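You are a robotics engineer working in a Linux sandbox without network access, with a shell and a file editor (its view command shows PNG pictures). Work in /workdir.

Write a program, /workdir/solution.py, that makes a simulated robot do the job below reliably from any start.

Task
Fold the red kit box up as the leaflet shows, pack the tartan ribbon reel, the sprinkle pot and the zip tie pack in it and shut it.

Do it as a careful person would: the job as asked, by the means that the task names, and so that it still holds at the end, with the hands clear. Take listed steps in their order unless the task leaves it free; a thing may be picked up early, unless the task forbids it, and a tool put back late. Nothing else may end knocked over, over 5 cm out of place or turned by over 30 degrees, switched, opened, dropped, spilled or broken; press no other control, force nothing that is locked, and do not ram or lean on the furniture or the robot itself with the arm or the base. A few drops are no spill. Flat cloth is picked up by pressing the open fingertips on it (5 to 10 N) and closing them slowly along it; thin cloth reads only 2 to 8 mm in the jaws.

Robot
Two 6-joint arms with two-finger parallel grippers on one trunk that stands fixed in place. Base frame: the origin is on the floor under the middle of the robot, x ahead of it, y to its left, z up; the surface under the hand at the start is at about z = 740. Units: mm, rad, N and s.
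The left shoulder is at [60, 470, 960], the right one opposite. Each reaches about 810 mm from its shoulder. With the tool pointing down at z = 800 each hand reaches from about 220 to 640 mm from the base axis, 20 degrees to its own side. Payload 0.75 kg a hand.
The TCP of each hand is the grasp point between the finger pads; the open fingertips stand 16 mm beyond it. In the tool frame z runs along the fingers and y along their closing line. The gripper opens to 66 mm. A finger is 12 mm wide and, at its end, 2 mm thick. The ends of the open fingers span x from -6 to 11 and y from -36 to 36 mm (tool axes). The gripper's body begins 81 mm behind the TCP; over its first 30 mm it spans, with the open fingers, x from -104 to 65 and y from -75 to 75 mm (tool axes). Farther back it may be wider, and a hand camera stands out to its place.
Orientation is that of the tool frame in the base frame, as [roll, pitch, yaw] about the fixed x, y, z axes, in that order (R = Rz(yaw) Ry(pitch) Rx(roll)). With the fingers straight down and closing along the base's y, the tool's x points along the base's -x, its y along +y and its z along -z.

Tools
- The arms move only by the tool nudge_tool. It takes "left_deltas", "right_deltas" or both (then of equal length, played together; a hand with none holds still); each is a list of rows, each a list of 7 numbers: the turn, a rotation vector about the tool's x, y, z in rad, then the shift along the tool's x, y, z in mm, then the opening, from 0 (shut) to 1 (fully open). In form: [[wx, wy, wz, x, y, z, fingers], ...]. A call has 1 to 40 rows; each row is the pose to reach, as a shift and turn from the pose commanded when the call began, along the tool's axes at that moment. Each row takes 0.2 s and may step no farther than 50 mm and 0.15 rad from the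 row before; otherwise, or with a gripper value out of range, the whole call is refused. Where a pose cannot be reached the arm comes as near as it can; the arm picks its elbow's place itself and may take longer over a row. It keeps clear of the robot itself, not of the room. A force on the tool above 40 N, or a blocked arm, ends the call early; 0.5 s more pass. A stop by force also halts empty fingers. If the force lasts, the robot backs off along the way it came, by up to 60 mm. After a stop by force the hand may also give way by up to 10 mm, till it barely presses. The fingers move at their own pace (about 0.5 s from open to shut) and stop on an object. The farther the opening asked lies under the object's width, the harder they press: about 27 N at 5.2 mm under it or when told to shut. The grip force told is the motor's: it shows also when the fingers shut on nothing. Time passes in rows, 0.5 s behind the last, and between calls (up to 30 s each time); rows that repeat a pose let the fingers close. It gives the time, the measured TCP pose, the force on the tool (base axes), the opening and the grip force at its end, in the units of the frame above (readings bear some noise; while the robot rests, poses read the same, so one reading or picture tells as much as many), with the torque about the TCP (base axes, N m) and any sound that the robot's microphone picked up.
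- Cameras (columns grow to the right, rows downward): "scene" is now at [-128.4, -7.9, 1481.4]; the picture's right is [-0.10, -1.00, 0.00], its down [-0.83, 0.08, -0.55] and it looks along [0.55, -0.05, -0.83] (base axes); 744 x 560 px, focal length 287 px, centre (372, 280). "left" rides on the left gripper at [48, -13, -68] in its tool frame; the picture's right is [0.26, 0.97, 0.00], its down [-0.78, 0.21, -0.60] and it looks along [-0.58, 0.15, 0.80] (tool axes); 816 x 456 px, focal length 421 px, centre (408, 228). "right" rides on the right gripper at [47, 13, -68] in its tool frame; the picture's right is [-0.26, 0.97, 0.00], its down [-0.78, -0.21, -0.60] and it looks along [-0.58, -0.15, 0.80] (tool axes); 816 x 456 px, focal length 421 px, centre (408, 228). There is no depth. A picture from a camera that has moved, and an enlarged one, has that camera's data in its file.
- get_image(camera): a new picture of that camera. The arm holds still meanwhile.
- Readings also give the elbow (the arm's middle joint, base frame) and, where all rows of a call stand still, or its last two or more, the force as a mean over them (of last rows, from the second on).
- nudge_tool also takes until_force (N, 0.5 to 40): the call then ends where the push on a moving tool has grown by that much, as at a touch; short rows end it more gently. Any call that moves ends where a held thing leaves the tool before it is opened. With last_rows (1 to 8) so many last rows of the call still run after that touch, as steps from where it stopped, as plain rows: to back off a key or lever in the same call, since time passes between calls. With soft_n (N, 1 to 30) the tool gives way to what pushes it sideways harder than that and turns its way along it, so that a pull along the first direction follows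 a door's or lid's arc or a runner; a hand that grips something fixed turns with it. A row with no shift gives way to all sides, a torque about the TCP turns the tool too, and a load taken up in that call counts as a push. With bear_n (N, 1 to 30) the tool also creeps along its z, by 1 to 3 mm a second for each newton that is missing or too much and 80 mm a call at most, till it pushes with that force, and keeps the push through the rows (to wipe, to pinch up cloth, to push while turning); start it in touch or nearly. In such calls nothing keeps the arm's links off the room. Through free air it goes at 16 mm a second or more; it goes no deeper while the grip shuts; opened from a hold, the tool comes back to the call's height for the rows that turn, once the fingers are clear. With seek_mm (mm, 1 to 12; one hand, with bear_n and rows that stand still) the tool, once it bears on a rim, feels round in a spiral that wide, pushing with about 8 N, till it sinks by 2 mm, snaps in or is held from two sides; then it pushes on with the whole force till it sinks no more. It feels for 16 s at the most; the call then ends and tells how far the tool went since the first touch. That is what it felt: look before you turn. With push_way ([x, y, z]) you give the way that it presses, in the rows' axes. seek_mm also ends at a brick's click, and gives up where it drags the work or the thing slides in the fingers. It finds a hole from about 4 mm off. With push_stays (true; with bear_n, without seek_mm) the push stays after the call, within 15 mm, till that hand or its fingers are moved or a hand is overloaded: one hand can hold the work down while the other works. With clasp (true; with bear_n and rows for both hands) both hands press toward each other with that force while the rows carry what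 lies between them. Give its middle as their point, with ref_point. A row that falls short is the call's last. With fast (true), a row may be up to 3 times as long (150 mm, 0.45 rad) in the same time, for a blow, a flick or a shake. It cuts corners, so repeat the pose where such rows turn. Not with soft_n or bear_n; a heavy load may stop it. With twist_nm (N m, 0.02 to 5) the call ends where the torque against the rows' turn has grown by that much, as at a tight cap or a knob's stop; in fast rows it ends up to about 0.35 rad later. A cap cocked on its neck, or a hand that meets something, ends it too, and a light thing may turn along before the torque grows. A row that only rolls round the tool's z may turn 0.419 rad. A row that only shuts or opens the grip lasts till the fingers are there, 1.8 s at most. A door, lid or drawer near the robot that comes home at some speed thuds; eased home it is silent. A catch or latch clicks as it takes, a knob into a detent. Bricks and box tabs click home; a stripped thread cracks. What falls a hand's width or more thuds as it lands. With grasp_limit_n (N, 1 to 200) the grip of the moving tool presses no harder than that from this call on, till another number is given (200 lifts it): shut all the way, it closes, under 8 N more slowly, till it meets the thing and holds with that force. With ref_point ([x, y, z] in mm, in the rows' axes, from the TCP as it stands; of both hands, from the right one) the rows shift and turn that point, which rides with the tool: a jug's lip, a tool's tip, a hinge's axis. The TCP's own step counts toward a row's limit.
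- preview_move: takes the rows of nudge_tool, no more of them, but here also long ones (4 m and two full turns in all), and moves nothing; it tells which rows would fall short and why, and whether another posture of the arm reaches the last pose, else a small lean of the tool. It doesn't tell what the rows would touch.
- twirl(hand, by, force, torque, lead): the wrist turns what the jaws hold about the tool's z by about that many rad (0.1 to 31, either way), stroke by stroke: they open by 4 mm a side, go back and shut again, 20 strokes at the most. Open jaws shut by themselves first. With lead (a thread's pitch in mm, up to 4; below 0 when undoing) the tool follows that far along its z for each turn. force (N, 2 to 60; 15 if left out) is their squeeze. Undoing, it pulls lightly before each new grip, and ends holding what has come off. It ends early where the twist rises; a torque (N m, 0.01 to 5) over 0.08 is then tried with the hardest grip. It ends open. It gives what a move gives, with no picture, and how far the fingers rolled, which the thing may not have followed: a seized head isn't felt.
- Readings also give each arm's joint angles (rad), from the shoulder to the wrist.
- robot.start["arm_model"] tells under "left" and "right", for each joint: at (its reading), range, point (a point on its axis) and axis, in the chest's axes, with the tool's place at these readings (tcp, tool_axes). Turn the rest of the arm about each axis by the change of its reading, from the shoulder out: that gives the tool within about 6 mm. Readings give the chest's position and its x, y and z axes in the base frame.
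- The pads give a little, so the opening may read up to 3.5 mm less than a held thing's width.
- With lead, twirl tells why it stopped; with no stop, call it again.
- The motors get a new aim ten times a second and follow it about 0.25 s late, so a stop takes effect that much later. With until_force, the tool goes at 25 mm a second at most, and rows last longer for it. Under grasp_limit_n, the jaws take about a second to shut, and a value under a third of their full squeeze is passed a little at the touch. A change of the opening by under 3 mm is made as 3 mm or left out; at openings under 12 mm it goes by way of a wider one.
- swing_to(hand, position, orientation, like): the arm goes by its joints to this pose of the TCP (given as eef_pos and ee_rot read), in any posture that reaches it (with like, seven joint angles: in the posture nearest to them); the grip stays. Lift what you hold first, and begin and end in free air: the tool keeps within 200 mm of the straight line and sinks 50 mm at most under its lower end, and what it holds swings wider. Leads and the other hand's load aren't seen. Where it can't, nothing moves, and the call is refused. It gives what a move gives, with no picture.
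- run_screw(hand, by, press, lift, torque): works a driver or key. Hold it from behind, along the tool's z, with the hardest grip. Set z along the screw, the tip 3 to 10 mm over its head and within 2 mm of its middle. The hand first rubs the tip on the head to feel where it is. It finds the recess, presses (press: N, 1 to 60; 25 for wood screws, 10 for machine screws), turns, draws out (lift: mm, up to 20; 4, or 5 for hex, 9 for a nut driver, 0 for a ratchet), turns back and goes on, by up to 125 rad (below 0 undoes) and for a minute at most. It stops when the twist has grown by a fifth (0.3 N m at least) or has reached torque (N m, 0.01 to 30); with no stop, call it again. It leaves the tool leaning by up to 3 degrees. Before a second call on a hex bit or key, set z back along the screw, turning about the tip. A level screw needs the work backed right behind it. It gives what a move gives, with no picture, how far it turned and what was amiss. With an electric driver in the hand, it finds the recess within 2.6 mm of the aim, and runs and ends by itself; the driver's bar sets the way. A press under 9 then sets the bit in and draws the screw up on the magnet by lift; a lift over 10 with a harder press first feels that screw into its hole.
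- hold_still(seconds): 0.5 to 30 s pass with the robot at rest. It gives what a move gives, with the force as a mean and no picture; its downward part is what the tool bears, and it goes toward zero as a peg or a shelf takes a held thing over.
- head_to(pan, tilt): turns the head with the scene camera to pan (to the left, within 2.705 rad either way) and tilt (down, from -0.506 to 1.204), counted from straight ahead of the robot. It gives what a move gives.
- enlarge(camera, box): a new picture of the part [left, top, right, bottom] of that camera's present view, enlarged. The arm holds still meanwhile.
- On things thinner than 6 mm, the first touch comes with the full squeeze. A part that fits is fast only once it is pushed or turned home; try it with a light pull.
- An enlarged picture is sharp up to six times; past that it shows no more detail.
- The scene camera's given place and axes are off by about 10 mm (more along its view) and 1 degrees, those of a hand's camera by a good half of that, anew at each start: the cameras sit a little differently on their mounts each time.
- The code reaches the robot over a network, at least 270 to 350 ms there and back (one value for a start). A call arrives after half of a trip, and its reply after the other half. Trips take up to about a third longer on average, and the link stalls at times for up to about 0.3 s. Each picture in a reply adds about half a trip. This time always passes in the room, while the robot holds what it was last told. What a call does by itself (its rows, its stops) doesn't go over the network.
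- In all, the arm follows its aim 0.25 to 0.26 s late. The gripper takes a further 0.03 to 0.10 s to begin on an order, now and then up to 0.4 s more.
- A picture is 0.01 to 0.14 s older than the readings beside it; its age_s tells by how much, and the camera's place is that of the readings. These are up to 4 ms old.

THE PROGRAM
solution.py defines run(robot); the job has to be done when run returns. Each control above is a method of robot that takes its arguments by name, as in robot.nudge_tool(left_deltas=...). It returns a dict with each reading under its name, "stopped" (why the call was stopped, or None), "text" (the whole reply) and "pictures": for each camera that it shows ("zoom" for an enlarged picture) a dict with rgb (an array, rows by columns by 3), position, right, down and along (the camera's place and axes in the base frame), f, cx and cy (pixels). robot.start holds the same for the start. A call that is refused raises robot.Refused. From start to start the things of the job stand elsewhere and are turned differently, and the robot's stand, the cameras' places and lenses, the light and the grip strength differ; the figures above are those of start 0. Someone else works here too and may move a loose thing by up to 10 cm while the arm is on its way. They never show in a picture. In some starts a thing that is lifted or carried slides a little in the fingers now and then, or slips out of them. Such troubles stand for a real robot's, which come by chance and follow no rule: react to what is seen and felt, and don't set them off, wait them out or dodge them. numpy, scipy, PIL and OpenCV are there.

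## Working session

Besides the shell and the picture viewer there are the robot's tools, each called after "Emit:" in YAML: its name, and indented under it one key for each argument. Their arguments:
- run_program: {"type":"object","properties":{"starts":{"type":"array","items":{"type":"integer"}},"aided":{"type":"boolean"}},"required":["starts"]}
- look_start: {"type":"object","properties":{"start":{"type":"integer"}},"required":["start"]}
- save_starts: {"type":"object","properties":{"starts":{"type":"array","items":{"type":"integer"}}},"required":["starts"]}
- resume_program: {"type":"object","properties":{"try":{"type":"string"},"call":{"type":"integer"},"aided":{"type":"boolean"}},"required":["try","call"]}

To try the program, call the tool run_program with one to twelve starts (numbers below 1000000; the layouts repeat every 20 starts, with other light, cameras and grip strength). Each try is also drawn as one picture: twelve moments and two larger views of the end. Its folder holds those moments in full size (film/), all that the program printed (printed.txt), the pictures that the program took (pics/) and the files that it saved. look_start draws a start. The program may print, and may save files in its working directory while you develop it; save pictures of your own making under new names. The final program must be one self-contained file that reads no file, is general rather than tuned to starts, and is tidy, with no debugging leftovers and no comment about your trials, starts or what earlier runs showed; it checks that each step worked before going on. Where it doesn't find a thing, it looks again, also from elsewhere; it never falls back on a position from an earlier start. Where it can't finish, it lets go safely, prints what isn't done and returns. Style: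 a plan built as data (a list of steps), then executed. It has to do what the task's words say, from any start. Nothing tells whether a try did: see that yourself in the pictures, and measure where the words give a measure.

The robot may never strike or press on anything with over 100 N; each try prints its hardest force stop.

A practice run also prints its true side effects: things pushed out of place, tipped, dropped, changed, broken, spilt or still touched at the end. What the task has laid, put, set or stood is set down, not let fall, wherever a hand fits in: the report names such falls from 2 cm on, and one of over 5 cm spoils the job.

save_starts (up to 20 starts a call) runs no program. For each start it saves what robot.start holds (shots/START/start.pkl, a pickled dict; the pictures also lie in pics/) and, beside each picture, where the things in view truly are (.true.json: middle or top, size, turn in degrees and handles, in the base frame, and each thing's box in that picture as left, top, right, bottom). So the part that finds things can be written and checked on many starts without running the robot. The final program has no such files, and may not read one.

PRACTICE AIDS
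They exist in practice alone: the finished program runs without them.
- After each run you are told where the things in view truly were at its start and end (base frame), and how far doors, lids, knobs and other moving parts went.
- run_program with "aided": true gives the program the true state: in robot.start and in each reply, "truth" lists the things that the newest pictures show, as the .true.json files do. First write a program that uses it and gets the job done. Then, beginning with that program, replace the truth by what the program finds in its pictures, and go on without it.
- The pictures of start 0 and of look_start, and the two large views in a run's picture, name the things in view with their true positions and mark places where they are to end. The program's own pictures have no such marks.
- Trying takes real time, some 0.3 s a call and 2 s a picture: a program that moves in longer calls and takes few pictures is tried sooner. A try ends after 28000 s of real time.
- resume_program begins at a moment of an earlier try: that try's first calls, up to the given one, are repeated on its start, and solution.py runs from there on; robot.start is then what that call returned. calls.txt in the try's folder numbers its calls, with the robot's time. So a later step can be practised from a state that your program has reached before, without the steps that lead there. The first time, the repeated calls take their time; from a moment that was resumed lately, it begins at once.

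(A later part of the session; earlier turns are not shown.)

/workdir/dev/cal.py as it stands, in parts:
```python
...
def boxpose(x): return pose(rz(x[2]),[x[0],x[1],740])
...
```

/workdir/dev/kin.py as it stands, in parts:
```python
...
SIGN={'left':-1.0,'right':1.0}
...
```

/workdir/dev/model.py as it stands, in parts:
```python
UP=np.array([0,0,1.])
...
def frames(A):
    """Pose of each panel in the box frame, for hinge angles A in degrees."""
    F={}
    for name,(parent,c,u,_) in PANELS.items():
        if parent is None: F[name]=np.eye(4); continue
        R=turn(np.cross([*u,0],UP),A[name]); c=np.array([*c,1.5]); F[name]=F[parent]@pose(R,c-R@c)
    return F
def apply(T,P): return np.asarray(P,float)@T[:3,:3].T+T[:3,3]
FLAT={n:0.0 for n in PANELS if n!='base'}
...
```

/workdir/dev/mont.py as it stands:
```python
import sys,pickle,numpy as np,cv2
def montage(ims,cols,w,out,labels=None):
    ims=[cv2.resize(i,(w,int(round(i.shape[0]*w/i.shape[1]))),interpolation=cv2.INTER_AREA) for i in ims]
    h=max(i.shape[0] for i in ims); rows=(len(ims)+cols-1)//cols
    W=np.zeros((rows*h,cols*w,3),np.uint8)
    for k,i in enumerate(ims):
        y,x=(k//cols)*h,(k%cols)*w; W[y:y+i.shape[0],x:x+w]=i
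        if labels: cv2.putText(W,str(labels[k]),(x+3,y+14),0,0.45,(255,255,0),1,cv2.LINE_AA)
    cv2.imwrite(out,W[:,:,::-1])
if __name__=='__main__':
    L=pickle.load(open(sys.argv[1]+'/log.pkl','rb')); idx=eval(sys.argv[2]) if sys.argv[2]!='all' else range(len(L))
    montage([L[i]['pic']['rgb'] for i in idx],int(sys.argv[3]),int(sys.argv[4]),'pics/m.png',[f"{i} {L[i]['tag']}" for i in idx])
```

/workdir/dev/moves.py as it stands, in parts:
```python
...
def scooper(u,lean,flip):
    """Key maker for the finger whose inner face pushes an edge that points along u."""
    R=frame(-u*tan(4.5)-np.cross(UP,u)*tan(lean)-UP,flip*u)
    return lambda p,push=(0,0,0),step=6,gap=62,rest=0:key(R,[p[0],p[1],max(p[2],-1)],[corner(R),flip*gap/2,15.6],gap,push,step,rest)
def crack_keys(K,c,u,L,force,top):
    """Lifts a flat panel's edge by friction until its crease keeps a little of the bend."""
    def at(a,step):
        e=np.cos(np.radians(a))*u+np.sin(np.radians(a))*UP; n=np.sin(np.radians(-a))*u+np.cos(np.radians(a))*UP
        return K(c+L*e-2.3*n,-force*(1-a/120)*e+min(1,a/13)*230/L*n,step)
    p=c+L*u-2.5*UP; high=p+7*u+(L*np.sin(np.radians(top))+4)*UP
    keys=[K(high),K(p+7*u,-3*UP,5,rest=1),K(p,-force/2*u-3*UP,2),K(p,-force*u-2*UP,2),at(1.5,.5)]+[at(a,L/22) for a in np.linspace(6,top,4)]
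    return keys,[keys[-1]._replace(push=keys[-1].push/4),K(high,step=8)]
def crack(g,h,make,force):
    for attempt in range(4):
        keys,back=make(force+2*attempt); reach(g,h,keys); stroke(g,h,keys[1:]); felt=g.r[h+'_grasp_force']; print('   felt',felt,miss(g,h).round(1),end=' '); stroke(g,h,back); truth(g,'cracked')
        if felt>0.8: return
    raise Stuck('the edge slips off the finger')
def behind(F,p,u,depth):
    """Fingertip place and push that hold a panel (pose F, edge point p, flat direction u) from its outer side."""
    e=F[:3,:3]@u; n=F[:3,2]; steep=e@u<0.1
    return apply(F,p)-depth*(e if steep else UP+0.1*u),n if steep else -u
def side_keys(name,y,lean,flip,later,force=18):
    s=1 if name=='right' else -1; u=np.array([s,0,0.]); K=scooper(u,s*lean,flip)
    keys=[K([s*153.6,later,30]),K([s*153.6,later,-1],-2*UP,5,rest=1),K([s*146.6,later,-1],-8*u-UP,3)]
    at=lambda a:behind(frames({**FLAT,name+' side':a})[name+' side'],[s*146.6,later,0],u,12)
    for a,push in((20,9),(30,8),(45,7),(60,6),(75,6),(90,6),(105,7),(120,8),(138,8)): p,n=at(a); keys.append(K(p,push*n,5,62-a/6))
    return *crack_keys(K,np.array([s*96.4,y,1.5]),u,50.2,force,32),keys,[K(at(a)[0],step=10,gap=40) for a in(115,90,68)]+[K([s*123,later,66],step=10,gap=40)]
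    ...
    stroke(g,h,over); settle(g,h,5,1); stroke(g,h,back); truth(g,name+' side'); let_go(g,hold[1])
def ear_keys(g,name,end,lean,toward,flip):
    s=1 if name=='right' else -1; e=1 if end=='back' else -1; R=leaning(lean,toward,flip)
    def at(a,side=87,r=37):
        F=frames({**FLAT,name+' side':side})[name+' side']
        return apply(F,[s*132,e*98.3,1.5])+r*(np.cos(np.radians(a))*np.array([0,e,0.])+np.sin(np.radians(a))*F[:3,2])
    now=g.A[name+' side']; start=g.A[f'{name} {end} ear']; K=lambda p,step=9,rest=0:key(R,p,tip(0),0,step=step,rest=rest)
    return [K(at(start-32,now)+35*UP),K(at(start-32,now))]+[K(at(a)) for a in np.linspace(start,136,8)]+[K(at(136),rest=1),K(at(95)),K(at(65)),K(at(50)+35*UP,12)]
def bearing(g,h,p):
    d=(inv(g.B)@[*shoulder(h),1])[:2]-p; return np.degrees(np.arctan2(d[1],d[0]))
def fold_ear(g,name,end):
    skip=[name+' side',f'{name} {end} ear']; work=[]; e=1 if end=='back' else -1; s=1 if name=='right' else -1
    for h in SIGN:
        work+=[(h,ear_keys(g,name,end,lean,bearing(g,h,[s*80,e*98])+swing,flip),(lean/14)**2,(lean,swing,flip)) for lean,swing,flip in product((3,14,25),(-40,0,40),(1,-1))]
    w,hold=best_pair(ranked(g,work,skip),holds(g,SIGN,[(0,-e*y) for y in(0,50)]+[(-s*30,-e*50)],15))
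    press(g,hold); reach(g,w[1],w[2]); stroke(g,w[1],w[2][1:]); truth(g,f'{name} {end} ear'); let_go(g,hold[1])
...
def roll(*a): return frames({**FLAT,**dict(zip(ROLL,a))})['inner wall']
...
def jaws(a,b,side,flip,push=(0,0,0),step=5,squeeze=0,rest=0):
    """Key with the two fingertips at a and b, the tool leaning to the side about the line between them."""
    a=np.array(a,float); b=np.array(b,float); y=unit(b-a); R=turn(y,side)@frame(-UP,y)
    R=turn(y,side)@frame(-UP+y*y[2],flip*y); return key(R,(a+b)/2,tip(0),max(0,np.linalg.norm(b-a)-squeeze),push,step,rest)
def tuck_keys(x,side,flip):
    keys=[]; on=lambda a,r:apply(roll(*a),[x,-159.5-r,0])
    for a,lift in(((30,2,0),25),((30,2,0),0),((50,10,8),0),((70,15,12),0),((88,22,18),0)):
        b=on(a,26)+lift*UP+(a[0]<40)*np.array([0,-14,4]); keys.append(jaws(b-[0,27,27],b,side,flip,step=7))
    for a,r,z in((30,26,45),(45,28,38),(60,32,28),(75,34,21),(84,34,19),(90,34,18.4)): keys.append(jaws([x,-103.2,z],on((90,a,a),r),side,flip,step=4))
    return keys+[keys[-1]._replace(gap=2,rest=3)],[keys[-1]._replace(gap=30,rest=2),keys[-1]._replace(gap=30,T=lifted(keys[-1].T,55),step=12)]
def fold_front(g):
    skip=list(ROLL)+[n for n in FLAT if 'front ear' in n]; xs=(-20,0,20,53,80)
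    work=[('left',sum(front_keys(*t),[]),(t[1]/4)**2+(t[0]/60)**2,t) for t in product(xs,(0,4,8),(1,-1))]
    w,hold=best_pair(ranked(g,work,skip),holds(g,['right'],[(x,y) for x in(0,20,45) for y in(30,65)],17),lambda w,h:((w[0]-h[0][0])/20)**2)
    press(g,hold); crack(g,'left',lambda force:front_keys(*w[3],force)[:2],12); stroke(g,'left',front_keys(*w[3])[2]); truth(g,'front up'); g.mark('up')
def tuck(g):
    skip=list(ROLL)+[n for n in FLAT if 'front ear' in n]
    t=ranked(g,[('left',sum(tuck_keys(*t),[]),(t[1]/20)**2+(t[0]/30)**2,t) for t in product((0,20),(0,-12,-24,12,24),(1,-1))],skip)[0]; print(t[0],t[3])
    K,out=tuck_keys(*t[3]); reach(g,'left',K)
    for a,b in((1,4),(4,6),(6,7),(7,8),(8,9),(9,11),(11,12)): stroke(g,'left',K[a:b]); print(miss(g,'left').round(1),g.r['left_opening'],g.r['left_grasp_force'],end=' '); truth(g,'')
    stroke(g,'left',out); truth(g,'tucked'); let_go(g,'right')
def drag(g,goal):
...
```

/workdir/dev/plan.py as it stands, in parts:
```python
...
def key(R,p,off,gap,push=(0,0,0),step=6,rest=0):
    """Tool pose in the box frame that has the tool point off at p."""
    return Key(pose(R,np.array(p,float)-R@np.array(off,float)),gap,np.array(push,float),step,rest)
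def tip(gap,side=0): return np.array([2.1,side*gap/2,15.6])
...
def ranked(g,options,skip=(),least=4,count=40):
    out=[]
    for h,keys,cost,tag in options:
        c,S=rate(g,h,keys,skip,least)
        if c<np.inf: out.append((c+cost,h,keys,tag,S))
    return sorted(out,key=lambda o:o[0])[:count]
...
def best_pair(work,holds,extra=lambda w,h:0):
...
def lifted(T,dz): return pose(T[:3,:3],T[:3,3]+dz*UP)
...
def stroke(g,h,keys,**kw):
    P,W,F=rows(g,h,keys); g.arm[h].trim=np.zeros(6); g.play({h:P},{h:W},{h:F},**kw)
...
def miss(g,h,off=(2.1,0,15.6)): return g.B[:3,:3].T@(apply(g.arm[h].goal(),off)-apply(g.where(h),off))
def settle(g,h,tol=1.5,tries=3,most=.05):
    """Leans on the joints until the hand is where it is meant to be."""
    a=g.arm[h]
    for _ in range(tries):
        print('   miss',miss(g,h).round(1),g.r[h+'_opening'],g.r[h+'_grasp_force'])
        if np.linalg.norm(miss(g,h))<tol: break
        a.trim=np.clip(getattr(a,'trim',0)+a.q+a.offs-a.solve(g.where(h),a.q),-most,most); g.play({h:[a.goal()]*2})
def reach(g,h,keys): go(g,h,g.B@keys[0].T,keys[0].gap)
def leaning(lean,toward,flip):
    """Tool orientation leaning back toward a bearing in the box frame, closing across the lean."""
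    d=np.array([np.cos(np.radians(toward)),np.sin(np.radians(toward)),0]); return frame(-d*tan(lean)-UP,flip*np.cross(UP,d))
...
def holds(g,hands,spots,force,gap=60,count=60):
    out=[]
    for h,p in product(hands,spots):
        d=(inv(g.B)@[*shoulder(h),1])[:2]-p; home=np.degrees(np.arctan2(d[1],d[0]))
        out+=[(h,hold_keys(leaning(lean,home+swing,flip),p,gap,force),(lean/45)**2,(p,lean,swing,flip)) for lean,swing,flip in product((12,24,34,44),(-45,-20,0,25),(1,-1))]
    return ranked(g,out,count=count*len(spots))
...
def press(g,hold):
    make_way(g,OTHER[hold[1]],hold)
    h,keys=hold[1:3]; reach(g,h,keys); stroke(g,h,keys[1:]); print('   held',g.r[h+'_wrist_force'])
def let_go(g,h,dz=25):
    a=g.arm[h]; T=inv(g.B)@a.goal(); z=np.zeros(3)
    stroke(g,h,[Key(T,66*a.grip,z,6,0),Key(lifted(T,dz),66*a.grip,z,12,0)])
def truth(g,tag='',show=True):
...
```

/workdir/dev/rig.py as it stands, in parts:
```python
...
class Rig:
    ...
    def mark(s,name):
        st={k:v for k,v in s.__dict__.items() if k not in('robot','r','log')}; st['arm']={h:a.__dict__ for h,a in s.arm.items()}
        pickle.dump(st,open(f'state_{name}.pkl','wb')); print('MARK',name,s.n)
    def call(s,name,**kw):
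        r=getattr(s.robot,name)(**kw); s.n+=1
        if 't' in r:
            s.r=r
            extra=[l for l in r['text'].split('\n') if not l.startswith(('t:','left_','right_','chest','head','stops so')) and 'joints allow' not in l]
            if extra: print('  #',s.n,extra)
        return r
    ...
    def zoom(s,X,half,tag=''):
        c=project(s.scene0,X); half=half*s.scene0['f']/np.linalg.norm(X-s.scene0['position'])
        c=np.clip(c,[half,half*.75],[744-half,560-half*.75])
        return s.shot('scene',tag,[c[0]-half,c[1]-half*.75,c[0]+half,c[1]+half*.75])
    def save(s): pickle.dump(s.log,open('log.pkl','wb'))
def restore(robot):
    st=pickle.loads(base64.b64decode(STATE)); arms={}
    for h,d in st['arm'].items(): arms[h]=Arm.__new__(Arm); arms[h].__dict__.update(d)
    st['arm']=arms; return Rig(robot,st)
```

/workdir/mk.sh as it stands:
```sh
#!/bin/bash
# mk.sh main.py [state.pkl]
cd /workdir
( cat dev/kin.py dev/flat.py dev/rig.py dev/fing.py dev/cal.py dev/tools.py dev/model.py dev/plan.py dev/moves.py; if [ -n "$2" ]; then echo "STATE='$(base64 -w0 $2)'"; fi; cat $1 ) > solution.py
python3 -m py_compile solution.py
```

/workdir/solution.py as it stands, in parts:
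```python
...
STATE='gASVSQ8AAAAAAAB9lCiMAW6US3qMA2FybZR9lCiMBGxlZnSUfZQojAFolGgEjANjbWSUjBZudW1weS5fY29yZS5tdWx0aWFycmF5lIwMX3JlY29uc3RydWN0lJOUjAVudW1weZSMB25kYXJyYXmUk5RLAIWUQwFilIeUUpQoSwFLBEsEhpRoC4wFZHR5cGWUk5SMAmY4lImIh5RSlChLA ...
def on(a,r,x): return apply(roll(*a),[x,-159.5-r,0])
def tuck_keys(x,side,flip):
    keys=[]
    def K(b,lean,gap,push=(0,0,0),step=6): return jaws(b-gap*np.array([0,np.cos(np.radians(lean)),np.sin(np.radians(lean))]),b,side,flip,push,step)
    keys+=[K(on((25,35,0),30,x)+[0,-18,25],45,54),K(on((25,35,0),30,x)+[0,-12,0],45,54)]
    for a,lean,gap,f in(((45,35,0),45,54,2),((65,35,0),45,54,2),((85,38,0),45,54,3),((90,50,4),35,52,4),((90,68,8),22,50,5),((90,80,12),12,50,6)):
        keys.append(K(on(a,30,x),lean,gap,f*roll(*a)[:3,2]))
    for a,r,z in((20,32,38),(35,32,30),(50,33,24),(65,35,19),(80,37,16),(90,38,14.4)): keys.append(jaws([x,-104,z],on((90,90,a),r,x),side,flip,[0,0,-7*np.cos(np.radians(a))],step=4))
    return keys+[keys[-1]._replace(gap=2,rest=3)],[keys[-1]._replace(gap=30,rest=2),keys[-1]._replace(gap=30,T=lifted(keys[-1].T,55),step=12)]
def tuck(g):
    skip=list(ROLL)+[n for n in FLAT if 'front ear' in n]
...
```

```bash
cd /workdir
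cat > dev/e14.py <<'EOF'
def run(robot):
    g=restore(robot); name='right'; s=1; u=np.array([s,0,0.]); skip=[name+n for n in(' side',' front ear',' back ear')]
    def keys(y,lean,flip,top=140,push=8):
        K=scooper(u,s*lean,flip); at=lambda a:behind(frames({**FLAT,name+' side':a})[name+' side'],[s*146.6,y,0],u,10)
        return [K([s*125,y,70],gap=40),K(at(62)[0],gap=40),K(at(90)[0],gap=40),K(at(110)[0],5*at(110)[1],gap=40),K(at(125)[0],6*at(125)[1],gap=40),K(at(top)[0],push*at(top+10)[1],gap=40,rest=2)],[K(at(a)[0],step=5,gap=40,rest=1) for a in(125,110,95,80,62)]
    try:
        work=[(h,keys(*t)[0],0,t) for h in SIGN for t in product((-40,0,40),(0,),(1,-1))]
        w,hold=best_pair(ranked(g,work,skip),holds(g,SIGN,[(-45,y) for y in(-40,0,40)],18),lambda w,h:((w[0]-h[0][1])/20)**2)
        press(g,hold); h=w[1]; reach(g,h,w[2]); stroke(g,h,w[2][1:2])
        for top,push,dwell in((138,8,0),(138,8,20),(142,16,0),(146,24,0),(150,30,0),(150,30,10)):
            K,back=keys(*w[3],top,push); stroke(g,h,K[2:]); print(top,push,dwell,miss(g,h).round(1),g.r[h+'_wrist_force'],g.r[h+'_grasp_force'])
            if dwell: g.call('hold_still',seconds=dwell)
            truth(g,'  in'); stroke(g,h,back); truth(g,'  out')
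    except Stuck as e: print('STUCK',e)
    finally: g.save()
EOF
./mk.sh dev/e14.py runs/037_start14/state_sides.pkl
```

```text
(no output)
```

Emit:
resume_program:
  try: "037_start14"
  call: 79
  aided: true

```text
start 14: the program ran to its end; ended at 351 s after 30 calls; force stops 0; side effects: kit box is still touched; picture: runs/039_start14/film.png
truly, at the start (base frame, mm): red kit box middle [374.0, -83.0, 741.0], turned -180.0 degrees; tartan ribbon reel middle [309.0, 228.0, 756.0], turned -92.0 degrees; red kit box inside top [374.0, -85.0, 743.0], turned -180.0 degrees; sprinkle pot middle [394.0, 225.0, 757.0], turned -92.0 degrees; zip tie pack middle [479.0, 222.0, 754.0], turned -92.0 degrees; towel middle [480.0, 433.0, 761.0], its own corners [[614.0, 447.0, 742.0], [541.0, 495.0, 741.0], [345.0, 369.0, 763.0], [471.0, 448.0, 783.0]], 21% lying open; trims tray middle [399.0, 225.0, 746.0], turned -92.0 degrees; red kit box front wall middle [373.0, 44.0, 741.0], turned to -0.0 degrees (shut 90.0, open 0.0); red kit box right side middle [252.0, -84.0, 741.0], turned to 0.0 degrees (shut 90.0, open 0.0); red kit box wall top middle [373.0, 73.0, 741.0], turned to -0.0 degrees (shut 90.0, open 0.0); red kit box right front ear middle [251.0, 44.0, 741.0], turned to -0.0 degrees (shut 90.0, open 0.0); red kit box left side middle [496.0, -83.0, 741.0], turned to 0.0 degrees (shut 90.0, open 0.0); red kit box inner wall middle [373.0, 101.0, 741.0], turned to 0.0 degrees (shut 90.0, open 0.0); red kit box back wall middle [375.0, -211.0, 741.0], turned to -0.0 degrees (shut 90.0, open 0.0); red kit box left front ear middle [495.0, 45.0, 741.0], turned to -0.0 degrees (shut 90.0, open 0.0); red kit box right back ear middle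 [253.0, -211.0, 741.0], turned to 0.0 degrees (shut 90.0, open 0.0)
truly, at the end (base frame, mm): red kit box middle [432.0, -89.0, 741.0], turned -174.0 degrees; tartan ribbon reel middle [309.0, 228.0, 756.0], turned -92.0 degrees; sprinkle pot middle [394.0, 225.0, 757.0], turned -92.0 degrees; zip tie pack middle [479.0, 222.0, 754.0], turned -92.0 degrees; red kit box right side middle [339.0, -99.0, 767.0], turned to 96.2 degrees (shut 90.0, open 0.0); red kit box left side middle [538.0, -78.0, 765.0], turned to 67.3 degrees (shut 90.0, open 0.0); red kit box right back ear middle [331.0, -219.0, 769.0], turned to -44.4 degrees (shut 90.0, open 0.0); red kit box front wall middle [419.0, 38.0, 742.0], turned to 0.0 degrees (shut 90.0, open 0.0); red kit box left front ear middle [525.0, 49.0, 765.0], turned to -0.1 degrees (shut 90.0, open 0.0); red kit box back wall middle [445.0, -216.0, 742.0], turned to 0.0 degrees (shut 90.0, open 0.0); red kit box wall top middle [417.0, 66.0, 742.0], turned to -0.1 degrees (shut 90.0, open 0.0); red kit box left back ear middle [551.0, -204.0, 765.0], turned to -0.0 degrees (shut 90.0, open 0.0); red kit box right front ear middle [307.0, 18.0, 769.0], turned to -44.4 degrees (shut 90.0, open 0.0); red kit box inner wall middle [414.0, 95.0, 742.0], turned to 0.0 degrees (shut 90.0, open 0.0); leaflet middle [682.0, -47.0, 873.0], turned -91.0 degrees; red kit box right lid wing middle [346.0, -352.0, 742.0], turned to 0.0 degrees (shut 90.0, open 0.0)
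truly, parts that move: red kit box front wall turns from 90 (shut) to 0 (open) degrees: -0 at the start, -0 to 0.2 on the way, 0 at the end; red kit box right side turns from 90 (shut) to 0 (open) degrees: 0 at the start, 0 to 160.7 on the way, 96.2 at the end; red kit box wall top turns from 90 (shut) to 0 (open) degrees: -0 at the start, -0.1 to -0 on the way, -0.1 at the end; red kit box right front ear turns from 90 (shut) to 0 (open) degrees: -0 at the start, -78 to 0.1 on the way, -44.4 at the end; red kit box left side turns from 90 (shut) to 0 (open) degrees: 0 at the start, 0 to 134 on the way, 67.3 at the end; red kit box inner wall turns from 90 (shut) to 0 (open) degrees: 0 at the start, 0 to 0.1 on the way, 0 at the end; red kit box back wall turns from 90 (shut) to 0 (open) degrees: -0 at the start, -0 to -0 on the way, 0 at the end; red kit box left front ear turns from 90 (shut) to 0 (open) degrees: -0 at the start, -0.1 to 0.1 on the way, -0.1 at the end
  pair 12.5 r 0.0 (40,0,1) l 2.8 ((-45,0),44,-20,-1) gap 6
   held [1.9, -1.6, 21.4]
138 8 0 [-2.5 -0.4  1.3] [-11.2, -7.4, 9.9] 2.5
  in [431. -89.] 185.4 rs=140 rfe=-11 rbe=-11 ls=67
  out [431. -89.] 185.4 rs=77 ls=67
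138 8 20 [ 0.6 -0.5  1.8] [-11.2, -9.2, 7.6] 1.6
  in [432. -89.] 185.6 rs=140 rfe=-11 rbe=-11 ls=67
  out [432. -89.] 185.7 rs=83 ls=67
142 16 0 [-0.5 -2.5  2.8] [-11.6, -5.9, 14.3] 2.2
  in [432. -89.] 185.7 rs=143 rfe=-18 rbe=-18 ls=67
  out [432. -89.] 185.7 rs=84 rfe=-6 rbe=-6 ls=67
146 24 0 [-0.  -2.8  4.4] [-14.0, -7.4, 21.9] 3.1
  in [432. -89.] 185.7 rs=150 rfe=-40 rbe=-40 ls=67
  out [432. -89.] 185.7 rs=88 rfe=-26 rbe=-26 ls=67
150 30 0 [-0.9 -4.5  8.8] [-8.1, -2.6, 20.2] 0.6
  in [432. -89.] 185.7 rs=160 rfe=-74 rbe=-73 ls=67
  out [432. -89.] 185.7 rs=91 rfe=-36 rbe=-36 ls=67
150 30 10 [-1.1 -4.9  9.5] [-8.8, -0.6, 20.1] 2.2
  in [432. -89.] 185.7 rs=161 rfe=-78 rbe=-78 ls=67
  out [432. -89.] 185.9 rs=96 rfe=-44 rbe=-44 ls=67
```

```bash
cd /workdir
python3 - <<'EOF'
import re
s=open('dev/moves.py').read()
old=s[s.index('def side_keys'):s.index('def ear_keys')]
new='''def side_keys(name,y,lean,flip,later,force=18,now=0,top=147):
    s=1 if name=='right' else -1; u=np.array([s,0,0.]); K=scooper(u,s*lean,flip)
    at=lambda a:behind(frames({**FLAT,name+' side':a})[name+' side'],[s*146.6,later,0],u,11)
    keys=[K([s*153.6,later,30]),K([s*153.6,later,-1],-2*UP,5,rest=1),K([s*146.6,later,-1],-8*u-UP,3)] if now<25 else[K(at(now)[0]+10*u+z*UP,gap=44) for z in(36,0)]
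    for a,push in((20,9),(30,8),(45,7),(60,6),(75,6),(90,6),(105,7),(120,8),(135,8),(top,9)):
        p,n=at(a); keys+=[K(p,push*n,5,62-a/6)]*(a>now)
    return *crack_keys(K,np.array([s*96.4,y,1.5]),u,50.2,force,32),keys,[K(at(a)[0],step=10,gap=40) for a in(125,100,78)]+[K([s*116,later,66],step=10,gap=40)]
def fold_side(g,name):
    s=1 if name=='right' else -1; skip=[name+n for n in(' side',' front ear',' back ear')]; ys=(-80,-40,0,40,80)
    tags=[(h,(y,lean*SIGN[h],flip,np.clip(y+on*SIGN[h],-85,85))) for h,y,lean,flip,on in product(SIGN,ys,(0,4,8),(1,-1),(0,45))]
    work=[(h,sum(side_keys(name,*t),[]),(t[1]/3)**2+abs(t[3]-t[0])/60,t) for h,t in tags]
    w,hold=best_pair(ranked(g,work,skip,least=2,count=80),holds(g,SIGN,[(-s*x,y) for y in ys for x in(45,)],21),lambda w,h:((w[0]-h[0][1])/20)**2)
    press(g,hold); h=w[1]
    if g.A[name+' side']<3: crack(g,h,lambda force:side_keys(name,*w[3],force)[:2],18)
    over,back=side_keys(name,*w[3],now=g.A[name+' side'])[2:]
    reach(g,h,over); stroke(g,h,over[1:]); settle(g,h,2,2); g.call('hold_still',seconds=12); truth(g,'  deep'); stroke(g,h,back); truth(g,name+' side'); let_go(g,hold[1])
'''
s=s.replace(old,new)
s=s.replace("for a in np.linspace(start,136,8)]","for a in np.linspace(start,136,9)]").replace("at(start-32,now)","at(start-28,now)")
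old=s[s.index('def tuck_keys'):s.index('def fold_front')]
new='''def on(a,r,x): return apply(roll(*a),[x,-159.5-r,0])
def tuck_keys(x,side,flip):
    keys=[]
    def K(b,lean,gap,push=(0,0,0),step=6): return jaws(b-gap*np.array([0,np.cos(np.radians(lean)),np.sin(np.radians(lean))]),b,side,flip,push,step)
    keys+=[K(on((25,35,0),30,x)+[0,-18,25],45,54),K(on((25,35,0),30,x)+[0,-12,0],45,54)]
    for a,lean,gap,f in(((45,35,0),45,54,2),((65,35,0),45,54,2),((85,38,0),45,54,3),((90,50,4),35,52,4),((90,68,8),22,50,5),((90,80,12),12,50,6)):
        keys.append(K(on(a,30,x),lean,gap,f*roll(*a)[:3,2]))
    for a,r,z in((20,32,38),(35,32,30),(50,33,24),(65,35,19),(80,37,16),(90,38,14.4)): keys.append(jaws([x,-104,z],on((90,90,a),r,x),side,flip,[0,0,-7*np.cos(np.radians(a))],step=4))
    return keys+[keys[-1]._replace(gap=2,rest=3)],[keys[-1]._replace(gap=30,rest=2),keys[-1]._replace(gap=30,T=lifted(keys[-1].T,55),step=12)]
'''
s=s.replace(old,new)
s=s.replace("for a,b in((1,4),(4,6),(6,7),(7,8),(8,9),(9,11),(11,12)): stroke(g,'left',K[a:b]); print(miss","for a,b in((1,5),(5,6),(6,7),(7,8),(8,9),(9,10),(10,11),(11,12),(12,13),(13,15)): stroke(g,'left',K[a:b]); print(b,miss")
open('dev/moves.py','w').write(s)
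EOF
cat > dev/e14.py <<'EOF'
def run(robot):
    g=restore(robot)
    try:
        drag(g,boxpose([385,-90,np.radians(180)]))
        fold_side(g,'left'); fold_side(g,'right'); g.mark('sides')
        for n,e in product(('left','right'),('front','back')): fold_ear(g,n,e)
        g.mark('ears'); fold_front(g); tuck(g); g.mark('front')
    except Stuck as e: print('STUCK',e)
    finally: g.save()
EOF
./mk.sh dev/e14.py runs/037_start14/state_sides.pkl
```

```text
(no output)
```

Emit:
resume_program:
  try: "037_start14"
  call: 79
  aided: true

```text
start 14: the program ran to its end; ended at 263 s after 7 calls; force stops 0; side effects: none; picture: runs/040_start14/film.png
truly, at the start (base frame, mm): red kit box middle [374.0, -83.0, 741.0], turned -180.0 degrees; tartan ribbon reel middle [309.0, 228.0, 756.0], turned -92.0 degrees; red kit box inside top [374.0, -85.0, 743.0], turned -180.0 degrees; sprinkle pot middle [394.0, 225.0, 757.0], turned -92.0 degrees; zip tie pack middle [479.0, 222.0, 754.0], turned -92.0 degrees; towel middle [480.0, 433.0, 761.0], its own corners [[614.0, 447.0, 742.0], [541.0, 495.0, 741.0], [345.0, 369.0, 763.0], [471.0, 448.0, 783.0]], 21% lying open; trims tray middle [399.0, 225.0, 746.0], turned -92.0 degrees; red kit box front wall middle [373.0, 44.0, 741.0], turned to -0.0 degrees (shut 90.0, open 0.0); red kit box right side middle [252.0, -84.0, 741.0], turned to 0.0 degrees (shut 90.0, open 0.0); red kit box wall top middle [373.0, 73.0, 741.0], turned to -0.0 degrees (shut 90.0, open 0.0); red kit box right front ear middle [251.0, 44.0, 741.0], turned to -0.0 degrees (shut 90.0, open 0.0); red kit box left side middle [496.0, -83.0, 741.0], turned to 0.0 degrees (shut 90.0, open 0.0); red kit box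 inner wall middle [373.0, 101.0, 741.0], turned to 0.0 degrees (shut 90.0, open 0.0); red kit box back wall middle [375.0, -211.0, 741.0], turned to -0.0 degrees (shut 90.0, open 0.0); red kit box left front ear middle [495.0, 45.0, 741.0], turned to -0.0 degrees (shut 90.0, open 0.0); red kit box right back ear middle [253.0, -211.0, 741.0], turned to 0.0 degrees (shut 90.0, open 0.0)
truly, at the end (base frame, mm): red kit box middle [394.0, -94.0, 742.0], turned -178.0 degrees; tartan ribbon reel middle [309.0, 228.0, 756.0], turned -92.0 degrees; red kit box inside top [394.0, -96.0, 743.0], turned -178.0 degrees; sprinkle pot middle [394.0, 225.0, 757.0], turned -92.0 degrees; zip tie pack middle [479.0, 222.0, 754.0], turned -92.0 degrees; red kit box inner wall middle [386.0, 90.0, 741.0], turned to 0.0 degrees (shut 90.0, open 0.0); red kit box wall top middle [387.0, 62.0, 742.0], turned to -0.0 degrees (shut 90.0, open 0.0); red kit box lid middle [404.0, -343.0, 741.0], turned to 0.0 degrees (shut 90.0, open 0.0); red kit box front wall middle [389.0, 33.0, 742.0], turned to 0.0 degrees (shut 90.0, open 0.0); red kit box left lid wing middle [516.0, -342.0, 742.0], turned to 0.1 degrees (shut 90.0, open 0.0); red kit box back wall middle [399.0, -221.0, 742.0], turned to -0.0 degrees (shut 90.0, open 0.0); red kit box left front ear middle [495.0, 38.0, 765.0], turned to -0.1 degrees (shut 90.0, open 0.0); red kit box right front ear middle [282.0, 29.0, 765.0], turned to -1.2 degrees (shut 90.0, open 0.0); red kit box left back ear middle [505.0, -216.0, 765.0], turned to -0.0 degrees (shut 90.0, open 0.0); trims tray middle [399.0, 225.0, 746.0], turned -92.0 degrees; red kit box lid flap middle [408.0, -460.0, 742.0], turned to 0.0 degrees (shut 90.0,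 open 0.0)
truly, parts that move: red kit box front wall turns from 90 (shut) to 0 (open) degrees: -0 at the start, -0 to -0 on the way, 0 at the end; red kit box right side turns from 90 (shut) to 0 (open) degrees: 0 at the start, 0 to 69.1 on the way, 69.1 at the end; red kit box wall top turns from 90 (shut) to 0 (open) degrees: -0 at the start, -0.1 to -0 on the way, -0 at the end; red kit box right front ear turns from 90 (shut) to 0 (open) degrees: -0 at the start, -1.2 to -0 on the way, -1.2 at the end; red kit box left side turns from 90 (shut) to 0 (open) degrees: 0 at the start, 0 to 67.4 on the way, 67.4 at the end; red kit box inner wall turns from 90 (shut) to 0 (open) degrees: 0 at the start, 0 to 0.1 on the way, 0 at the end; red kit box back wall turns from 90 (shut) to 0 (open) degrees: -0 at the start, -0 to -0 on the way, -0 at the end; red kit box left front ear turns from 90 (shut) to 0 (open) degrees: -0 at the start, -0.1 to -0 on the way, -0.1 at the end
  pair -2.0 l -0.9 ((0,-180),6,-45,1) r -1.1 ((-60,230),6,-45,1) gap 258
dragged [394. -94.] 182.2 rs?69 ls?67
STUCK no posture for the two hands
```

```bash
cd /workdir && cat > dev/e14.py <<'EOF'
def run(robot):
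    g=restore(robot)
    try:
        fold_side(g,'right'); drag(g,boxpose([360,-90,np.radians(180)]))
        fold_side(g,'left'); drag(g,boxpose([390,-90,np.radians(180)])); g.mark('sides')
        for n,e in product(('left','right'),('front','back')): fold_ear(g,n,e)
        g.mark('ears'); fold_front(g); tuck(g); g.mark('front')
    except Stuck as e: print('STUCK',e)
    finally: g.save()
EOF
./mk.sh dev/e14.py runs/037_start14/state_sides.pkl
```

```text
(no output)
```

Emit:
resume_program:
  try: "037_start14"
  call: 79
  aided: true

```text
start 14: the program ran to its end; ended at 455 s after 54 calls; force stops 1, the hardest at 40 N; side effects: kit box right front ear is still touched; picture: runs/041_start14/film.png
truly, at the start (base frame, mm): red kit box middle [374.0, -83.0, 741.0], turned -180.0 degrees; tartan ribbon reel middle [309.0, 228.0, 756.0], turned -92.0 degrees; red kit box inside top [374.0, -85.0, 743.0], turned -180.0 degrees; sprinkle pot middle [394.0, 225.0, 757.0], turned -92.0 degrees; zip tie pack middle [479.0, 222.0, 754.0], turned -92.0 degrees; towel middle [480.0, 433.0, 761.0], its own corners [[614.0, 447.0, 742.0], [541.0, 495.0, 741.0], [345.0, 369.0, 763.0], [471.0, 448.0, 783.0]], 21% lying open; trims tray middle [399.0, 225.0, 746.0], turned -92.0 degrees; red kit box front wall middle [373.0, 44.0, 741.0], turned to -0.0 degrees (shut 90.0, open 0.0); red kit box right side middle [252.0, -84.0, 741.0], turned to 0.0 degrees (shut 90.0, open 0.0); red kit box wall top middle [373.0, 73.0, 741.0], turned to -0.0 degrees (shut 90.0, open 0.0); red kit box right front ear middle [251.0, 44.0, 741.0], turned to -0.0 degrees (shut 90.0, open 0.0); red kit box left side middle [496.0, -83.0, 741.0],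 turned to 0.0 degrees (shut 90.0, open 0.0); red kit box inner wall middle [373.0, 101.0, 741.0], turned to 0.0 degrees (shut 90.0, open 0.0); red kit box back wall middle [375.0, -211.0, 741.0], turned to -0.0 degrees (shut 90.0, open 0.0); red kit box left front ear middle [495.0, 45.0, 741.0], turned to -0.0 degrees (shut 90.0, open 0.0); red kit box right back ear middle [253.0, -211.0, 741.0], turned to 0.0 degrees (shut 90.0, open 0.0)
truly, at the end (base frame, mm): red kit box middle [395.0, -108.0, 742.0], turned 174.0 degrees; tartan ribbon reel middle [309.0, 228.0, 756.0], turned -92.0 degrees; red kit box inside top [395.0, -109.0, 743.0], turned 174.0 degrees; sprinkle pot middle [394.0, 225.0, 757.0], turned -92.0 degrees; red kit box right front ear middle [318.0, 28.0, 766.0], turned to 5.3 degrees (shut 90.0, open 0.0); red kit box back wall middle [382.0, -234.0, 742.0], turned to 0.0 degrees (shut 90.0, open 0.0); red kit box left side middle [493.0, -117.0, 767.0], turned to 85.5 degrees (shut 90.0, open 0.0); red kit box right side middle [303.0, -99.0, 767.0], turned to 99.1 degrees (shut 90.0, open 0.0); red kit box left back ear middle [478.0, -243.0, 767.0], turned to 4.0 degrees (shut 90.0, open 0.0); red kit box front wall middle [408.0, 19.0, 742.0], turned to -0.1 degrees (shut 90.0, open 0.0); red kit box wall top middle [410.0, 48.0, 742.0], turned to 1.1 degrees (shut 90.0, open 0.0); red kit box inner wall middle [413.0, 76.0, 743.0], turned to 1.3 degrees (shut 90.0, open 0.0); red kit box right back ear middle [276.0, -219.0, 769.0], turned to -31.5 degrees (shut 90.0, open 0.0); red kit box left front ear middle [505.0, 10.0, 767.0], turned to 1.4 degrees (shut 90.0, open 0.0); red kit box lid middle [370.0, -356.0, 742.0], turned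 to -0.0 degrees (shut 90.0, open 0.0); red kit box left lid wing middle [482.0, -370.0, 742.0], turned to 0.1 degrees (shut 90.0, open 0.0)
truly, parts that move: red kit box front wall turns from 90 (shut) to 0 (open) degrees: -0 at the start, -0.3 to 0.9 on the way, -0.1 at the end; red kit box right side turns from 90 (shut) to 0 (open) degrees: 0 at the start, 0 to 154.7 on the way, 99.1 at the end; red kit box wall top turns from 90 (shut) to 0 (open) degrees: -0 at the start, -0.1 to 1.1 on the way, 1.1 at the end; red kit box right front ear turns from 90 (shut) to 0 (open) degrees: -0 at the start, -58.7 to 5.4 on the way, 5.3 at the end; red kit box left side turns from 90 (shut) to 0 (open) degrees: 0 at the start, 0 to 143.6 on the way, 85.5 at the end; red kit box inner wall turns from 90 (shut) to 0 (open) degrees: 0 at the start, 0 to 1.4 on the way, 1.3 at the end; red kit box back wall turns from 90 (shut) to 0 (open) degrees: -0 at the start, -0 to 0.1 on the way, 0 at the end; red kit box left front ear turns from 90 (shut) to 0 (open) degrees: -0 at the start, -20.6 to 2.7 on the way, 1.4 at the end
  pair 5.9 r 0.8 (-40,0,-1,5) l 0.8 ((-45,-80),34,-20,1) gap 28
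   held [7.4, -6.6, 17.2]
   miss [-0.8 -1.3 -0.4] 38.2 4.0
  deep [432. -88.] 185.7 rs=155 rfe=-59 rbe=-59 ls=67
right side [432. -88.] 185.7 rs=92 rfe=-32 rbe=-32 ls=67
  pair -2.0 l -0.9 ((0,-180),6,-45,1) r -1.1 ((-60,230),6,-45,1) gap 260
dragged [378. -89.] 182.4 rs?92 rfe=-32 rbe?-32 ls?67
  pair 13.7 r 5.6 (40,0,1,85) l 4.1 ((45,0),44,-45,-1) gap 36
   held [8.7, -8.9, 21.9]
   miss [-0.4  1.8 -3.8] 38.6 0.5
   miss [-1.6  2.  -1.7] 38.6 0.3
  deep [378. -89.] 182.3 rs=92 rfe=-32 rbe=-32 ls=144 lfe=-21
left side [378. -89.] 182.4 rs=92 rfe=-32 rbe=-32 ls=86 lfe=-8 lbe=-8
  pair -2.0 l -0.9 ((0,-180),6,-45,1) r -1.1 ((-60,230),6,-45,1) gap 260
dragged [388. -93.] 181.0 rs?92 rfe=-32 rbe?-32 ls?86 lfe=-8 lbe=-8
MARK sides 114
  pair 3.3 l 3.3 (25,0,-1) r 0.1 ((0,50),12,25,1) gap 40
   held [3.8, 1.2, 21.6]
left front ear [382. -90.] 183.7 rs=92 rfe=-32 rbe=-32 ls=86 lfe=3 lbe?-8
  pair 0.3 r 0.0 (3,40,1) l 0.3 ((0,-50),24,-20,1) gap 50
   held [2.5, -1.0, 22.6]
left back ear [374. -95.] 181.0 rs=92 rfe=-32 rbe?-32 ls=86 lbe=4
  pair 0.2 l 0.1 (3,40,1) r 0.1 ((-30,50),12,25,1) gap 48
   held [5.0, 0.5, 20.3]
  # 133 ['stopped in row 22 (left hand): the force on the tool passed its limit at 40 N (the readings are from after the stop); the commanded pose is now the measured one']
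STUCK halted
```

```bash
cd /workdir && ls runs/041_start14/film | tail -5; python3 - <<'EOF'
import pickle,json
L=pickle.load(open('runs/041_start14/log.pkl','rb'))
for i in(-3,-1):
  print(L[i]['tag'])
  for t in L[i]['truth']:
    if 'ear' in t['name'] or 'side' in t['name'] or 'wall' in t['name']: print('  ',{k:v for k,v in t.items() if k not in('box',)})
EOF
python3 dev/mont.py runs/041_start14 "[-3,-1]" 2 800
```

```text
07_383s.png
08_408s.png
09_430s.png
10_454s.png
11_455s.png
dragged
   {'name': 'red kit box inside', 'top': [388.0, -95.0, 743.0], 'size': [166.0, 166.0], 'yaw': -179.0}
   {'name': 'red kit box inner wall', 'centre': [385.0, 92.0, 741.0], 'handles': [[384.0, 109.0, 741.0]], 'moves': 'turns', 'axis': [1.0, 0.02, 0.0], 'pivot': [385.0, 66.0, 741.0], 'now': 0.0, 'shut_open': [90.0, 0.0]}
   {'name': 'red kit box wall top', 'centre': [385.0, 63.0, 742.0], 'moves': 'turns', 'axis': [1.0, 0.02, 0.0], 'pivot': [385.0, 60.0, 742.0], 'now': -0.0, 'shut_open': [90.0, 0.0]}
   {'name': 'red kit box front wall', 'centre': [386.0, 34.0, 742.0], 'moves': 'turns', 'axis': [1.0, 0.02, 0.0], 'pivot': [386.0, 9.0, 742.0], 'now': -0.0, 'shut_open': [90.0, 0.0]}
   {'name': 'red kit box left front ear', 'centre': [488.0, 36.0, 767.0], 'handles': [[490.0, 59.0, 756.0]], 'moves': 'turns', 'axis': [0.08, 0.0, 1.0], 'pivot': [485.0, 7.0, 768.0], 'now': -8.0, 'shut_open': [90.0, 0.0]}
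   {'name': 'red kit box left back ear', 'centre': [492.0, -218.0, 767.0], 'handles': [[495.0, -239.0, 756.0]], 'moves': 'turns', 'axis': [-0.08, 0.0, -1.0], 'pivot': [488.0, -189.0, 768.0], 'now': -8.0, 'shut_open': [90.0, 0.0]}
   {'name': 'red kit box back wall', 'centre': [390.0, -220.0, 741.0], 'moves': 'turns', 'axis': [-1.0, -0.02, 0.0], 'pivot': [389.0, -195.0, 742.0], 'now': 0.0, 'shut_open': [90.0, 0.0]}
   {'name': 'red kit box right front ear', 'centre': [275.0, 28.0, 768.0], 'handles': [[262.0, 47.0, 764.0]], 'moves': 'turns', 'axis': [-0.03, 0.0, -1.0], 'pivot': [290.0, 4.0, 768.0], 'now': -31.6, 'shut_open': [90.0, 0.0]}
left back ear
   {'name': 'red kit box inside', 'top': [375.0, -97.0, 743.0], 'size': [166.0, 166.0], 'yaw': -179.0}
   {'name': 'red kit box left back ear', 'centre': [473.0, -220.0, 767.0], 'handles': [[472.0, -242.0, 757.0]], 'moves': 'turns', 'axis': [-0.08, 0.0, -1.0], 'pivot': [475.0, -191.0, 768.0], 'now': 4.0, 'shut_open': [90.0, 0.0]}
   {'name': 'red kit box front wall', 'centre': [372.0, 32.0, 742.0], 'moves': 'turns', 'axis': [1.0, 0.02, 0.0], 'pivot': [373.0, 7.0, 741.0], 'now': 0.9, 'shut_open': [90.0, 0.0]}
   {'name': 'red kit box wall top', 'centre': [372.0, 61.0, 742.0], 'moves': 'turns', 'axis': [1.0, 0.02, 0.0], 'pivot': [372.0, 58.0, 742.0], 'now': -0.0, 'shut_open': [90.0, 0.0]}
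   {'name': 'red kit box right side', 'centre': [279.0, -97.0, 767.0], 'moves': 'turns', 'axis': [-0.02, 1.0, 0.0], 'pivot': [278.0, -97.0, 741.0], 'now': 92.0, 'shut_open': [90.0, 0.0]}
   {'name': 'red kit box left side', 'centre': [473.0, -93.0, 767.0], 'moves': 'turns', 'axis': [0.02, -1.0, 0.0], 'pivot': [471.0, -93.0, 741.0], 'now': 85.6, 'shut_open': [90.0, 0.0]}
   {'name': 'red kit box left front ear', 'centre': [470.0, 35.0, 767.0], 'handles': [[468.0, 57.0, 757.0]], 'moves': 'turns', 'axis': [0.08, 0.0, 1.0], 'pivot': [471.0, 5.0, 768.0], 'now': 1.4, 'shut_open': [90.0, 0.0]}
   {'name': 'red kit box back wall', 'centre': [377.0, -222.0, 742.0], 'moves': 'turns', 'axis': [-1.0, -0.02, 0.0], 'pivot': [376.0, -196.0, 741.0], 'now': 0.1, 'shut_open': [90.0, 0.0]}
   {'name': 'red kit box inner wall', 'centre': [371.0, 90.0, 743.0], 'handles': [[371.0, 107.0, 744.0]], 'moves': 'turns', 'axis': [1.0, 0.02, 0.0], 'pivot': [371.0, 65.0, 742.0], 'now': 1.4, 'shut_open': [90.0, 0.0]}
   {'name': 'red kit box right front ear', 'centre': [261.0, 26.0, 768.0], 'handles': [[249.0, 45.0, 764.0]], 'moves': 'turns', 'axis': [-0.03, 0.0, -1.0], 'pivot': [277.0, 2.0, 768.0], 'now': -31.6, 'shut_open': [90.0, 0.0]}
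```

View /workdir/pics/m.png

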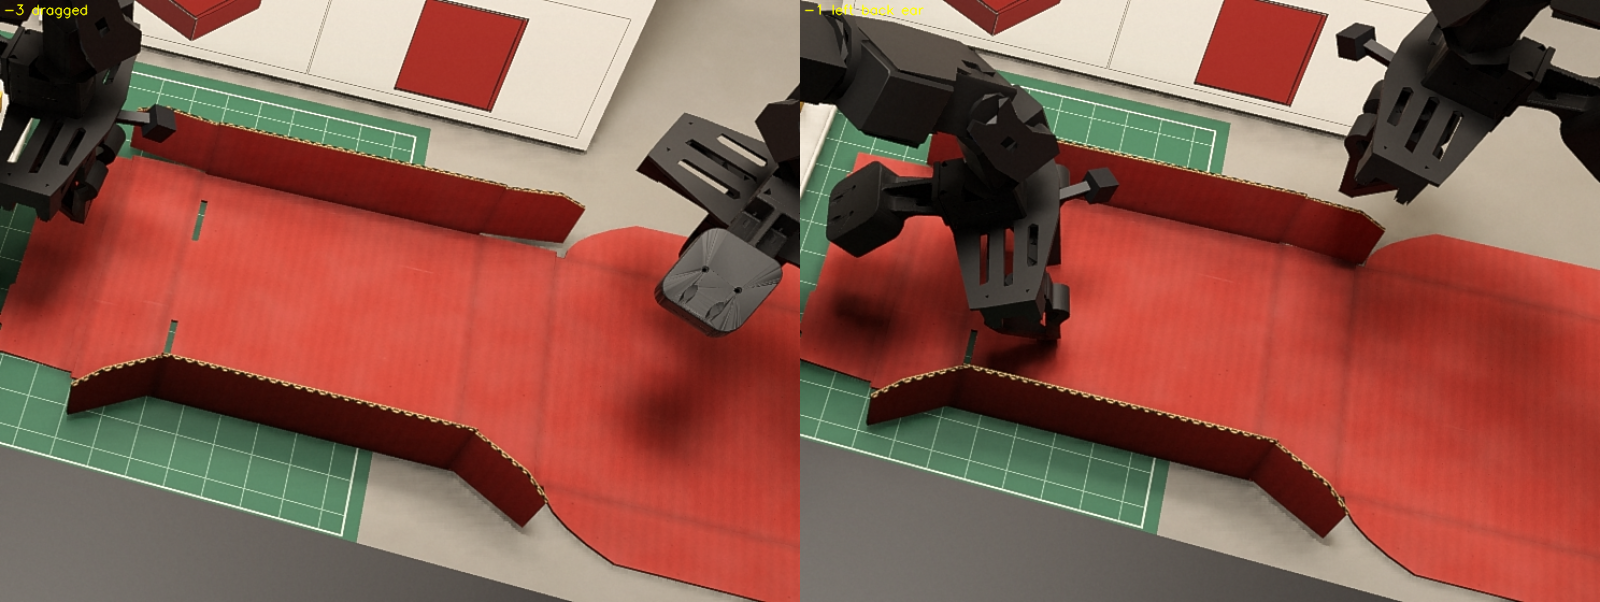

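```bash
cd /workdir && cat > dev/e14.py <<'EOF'
def run(robot):
    g=restore(robot); name,end='left','back'; s=-1; e=1; skip=[name+' side',f'{name} {end} ear']
    try:
        R=leaning(3,bearing(g,'right',[s*80,e*98])+40,1)
        F=frames(g.A)[name+' side']; at=lambda a,r=37:apply(F,[s*132,e*98.3,1.5])+r*(np.cos(np.radians(a))*np.array([0,e,0.])+np.sin(np.radians(a))*F[:3,2])
        K=lambda p:key(R,p,tip(0),0,step=4)
        reach(g,'right',[K(at(-40)+35*UP)]); stroke(g,'right',[K(at(-40))])
        for a in(-20,-8,5,20,40):
            stroke(g,'right',[K(at(a))]); print(a,miss(g,'right').round(1),end=' '); truth(g,''); g.zoom((g.B@[-96,150,10,1])[:3],75,'close')
    except Stuck as e: print('STUCK',e)
    finally: g.save()
EOF
./mk.sh dev/e14.py runs/041_start14/state_sides.pkl
```

```text
(no output)
```

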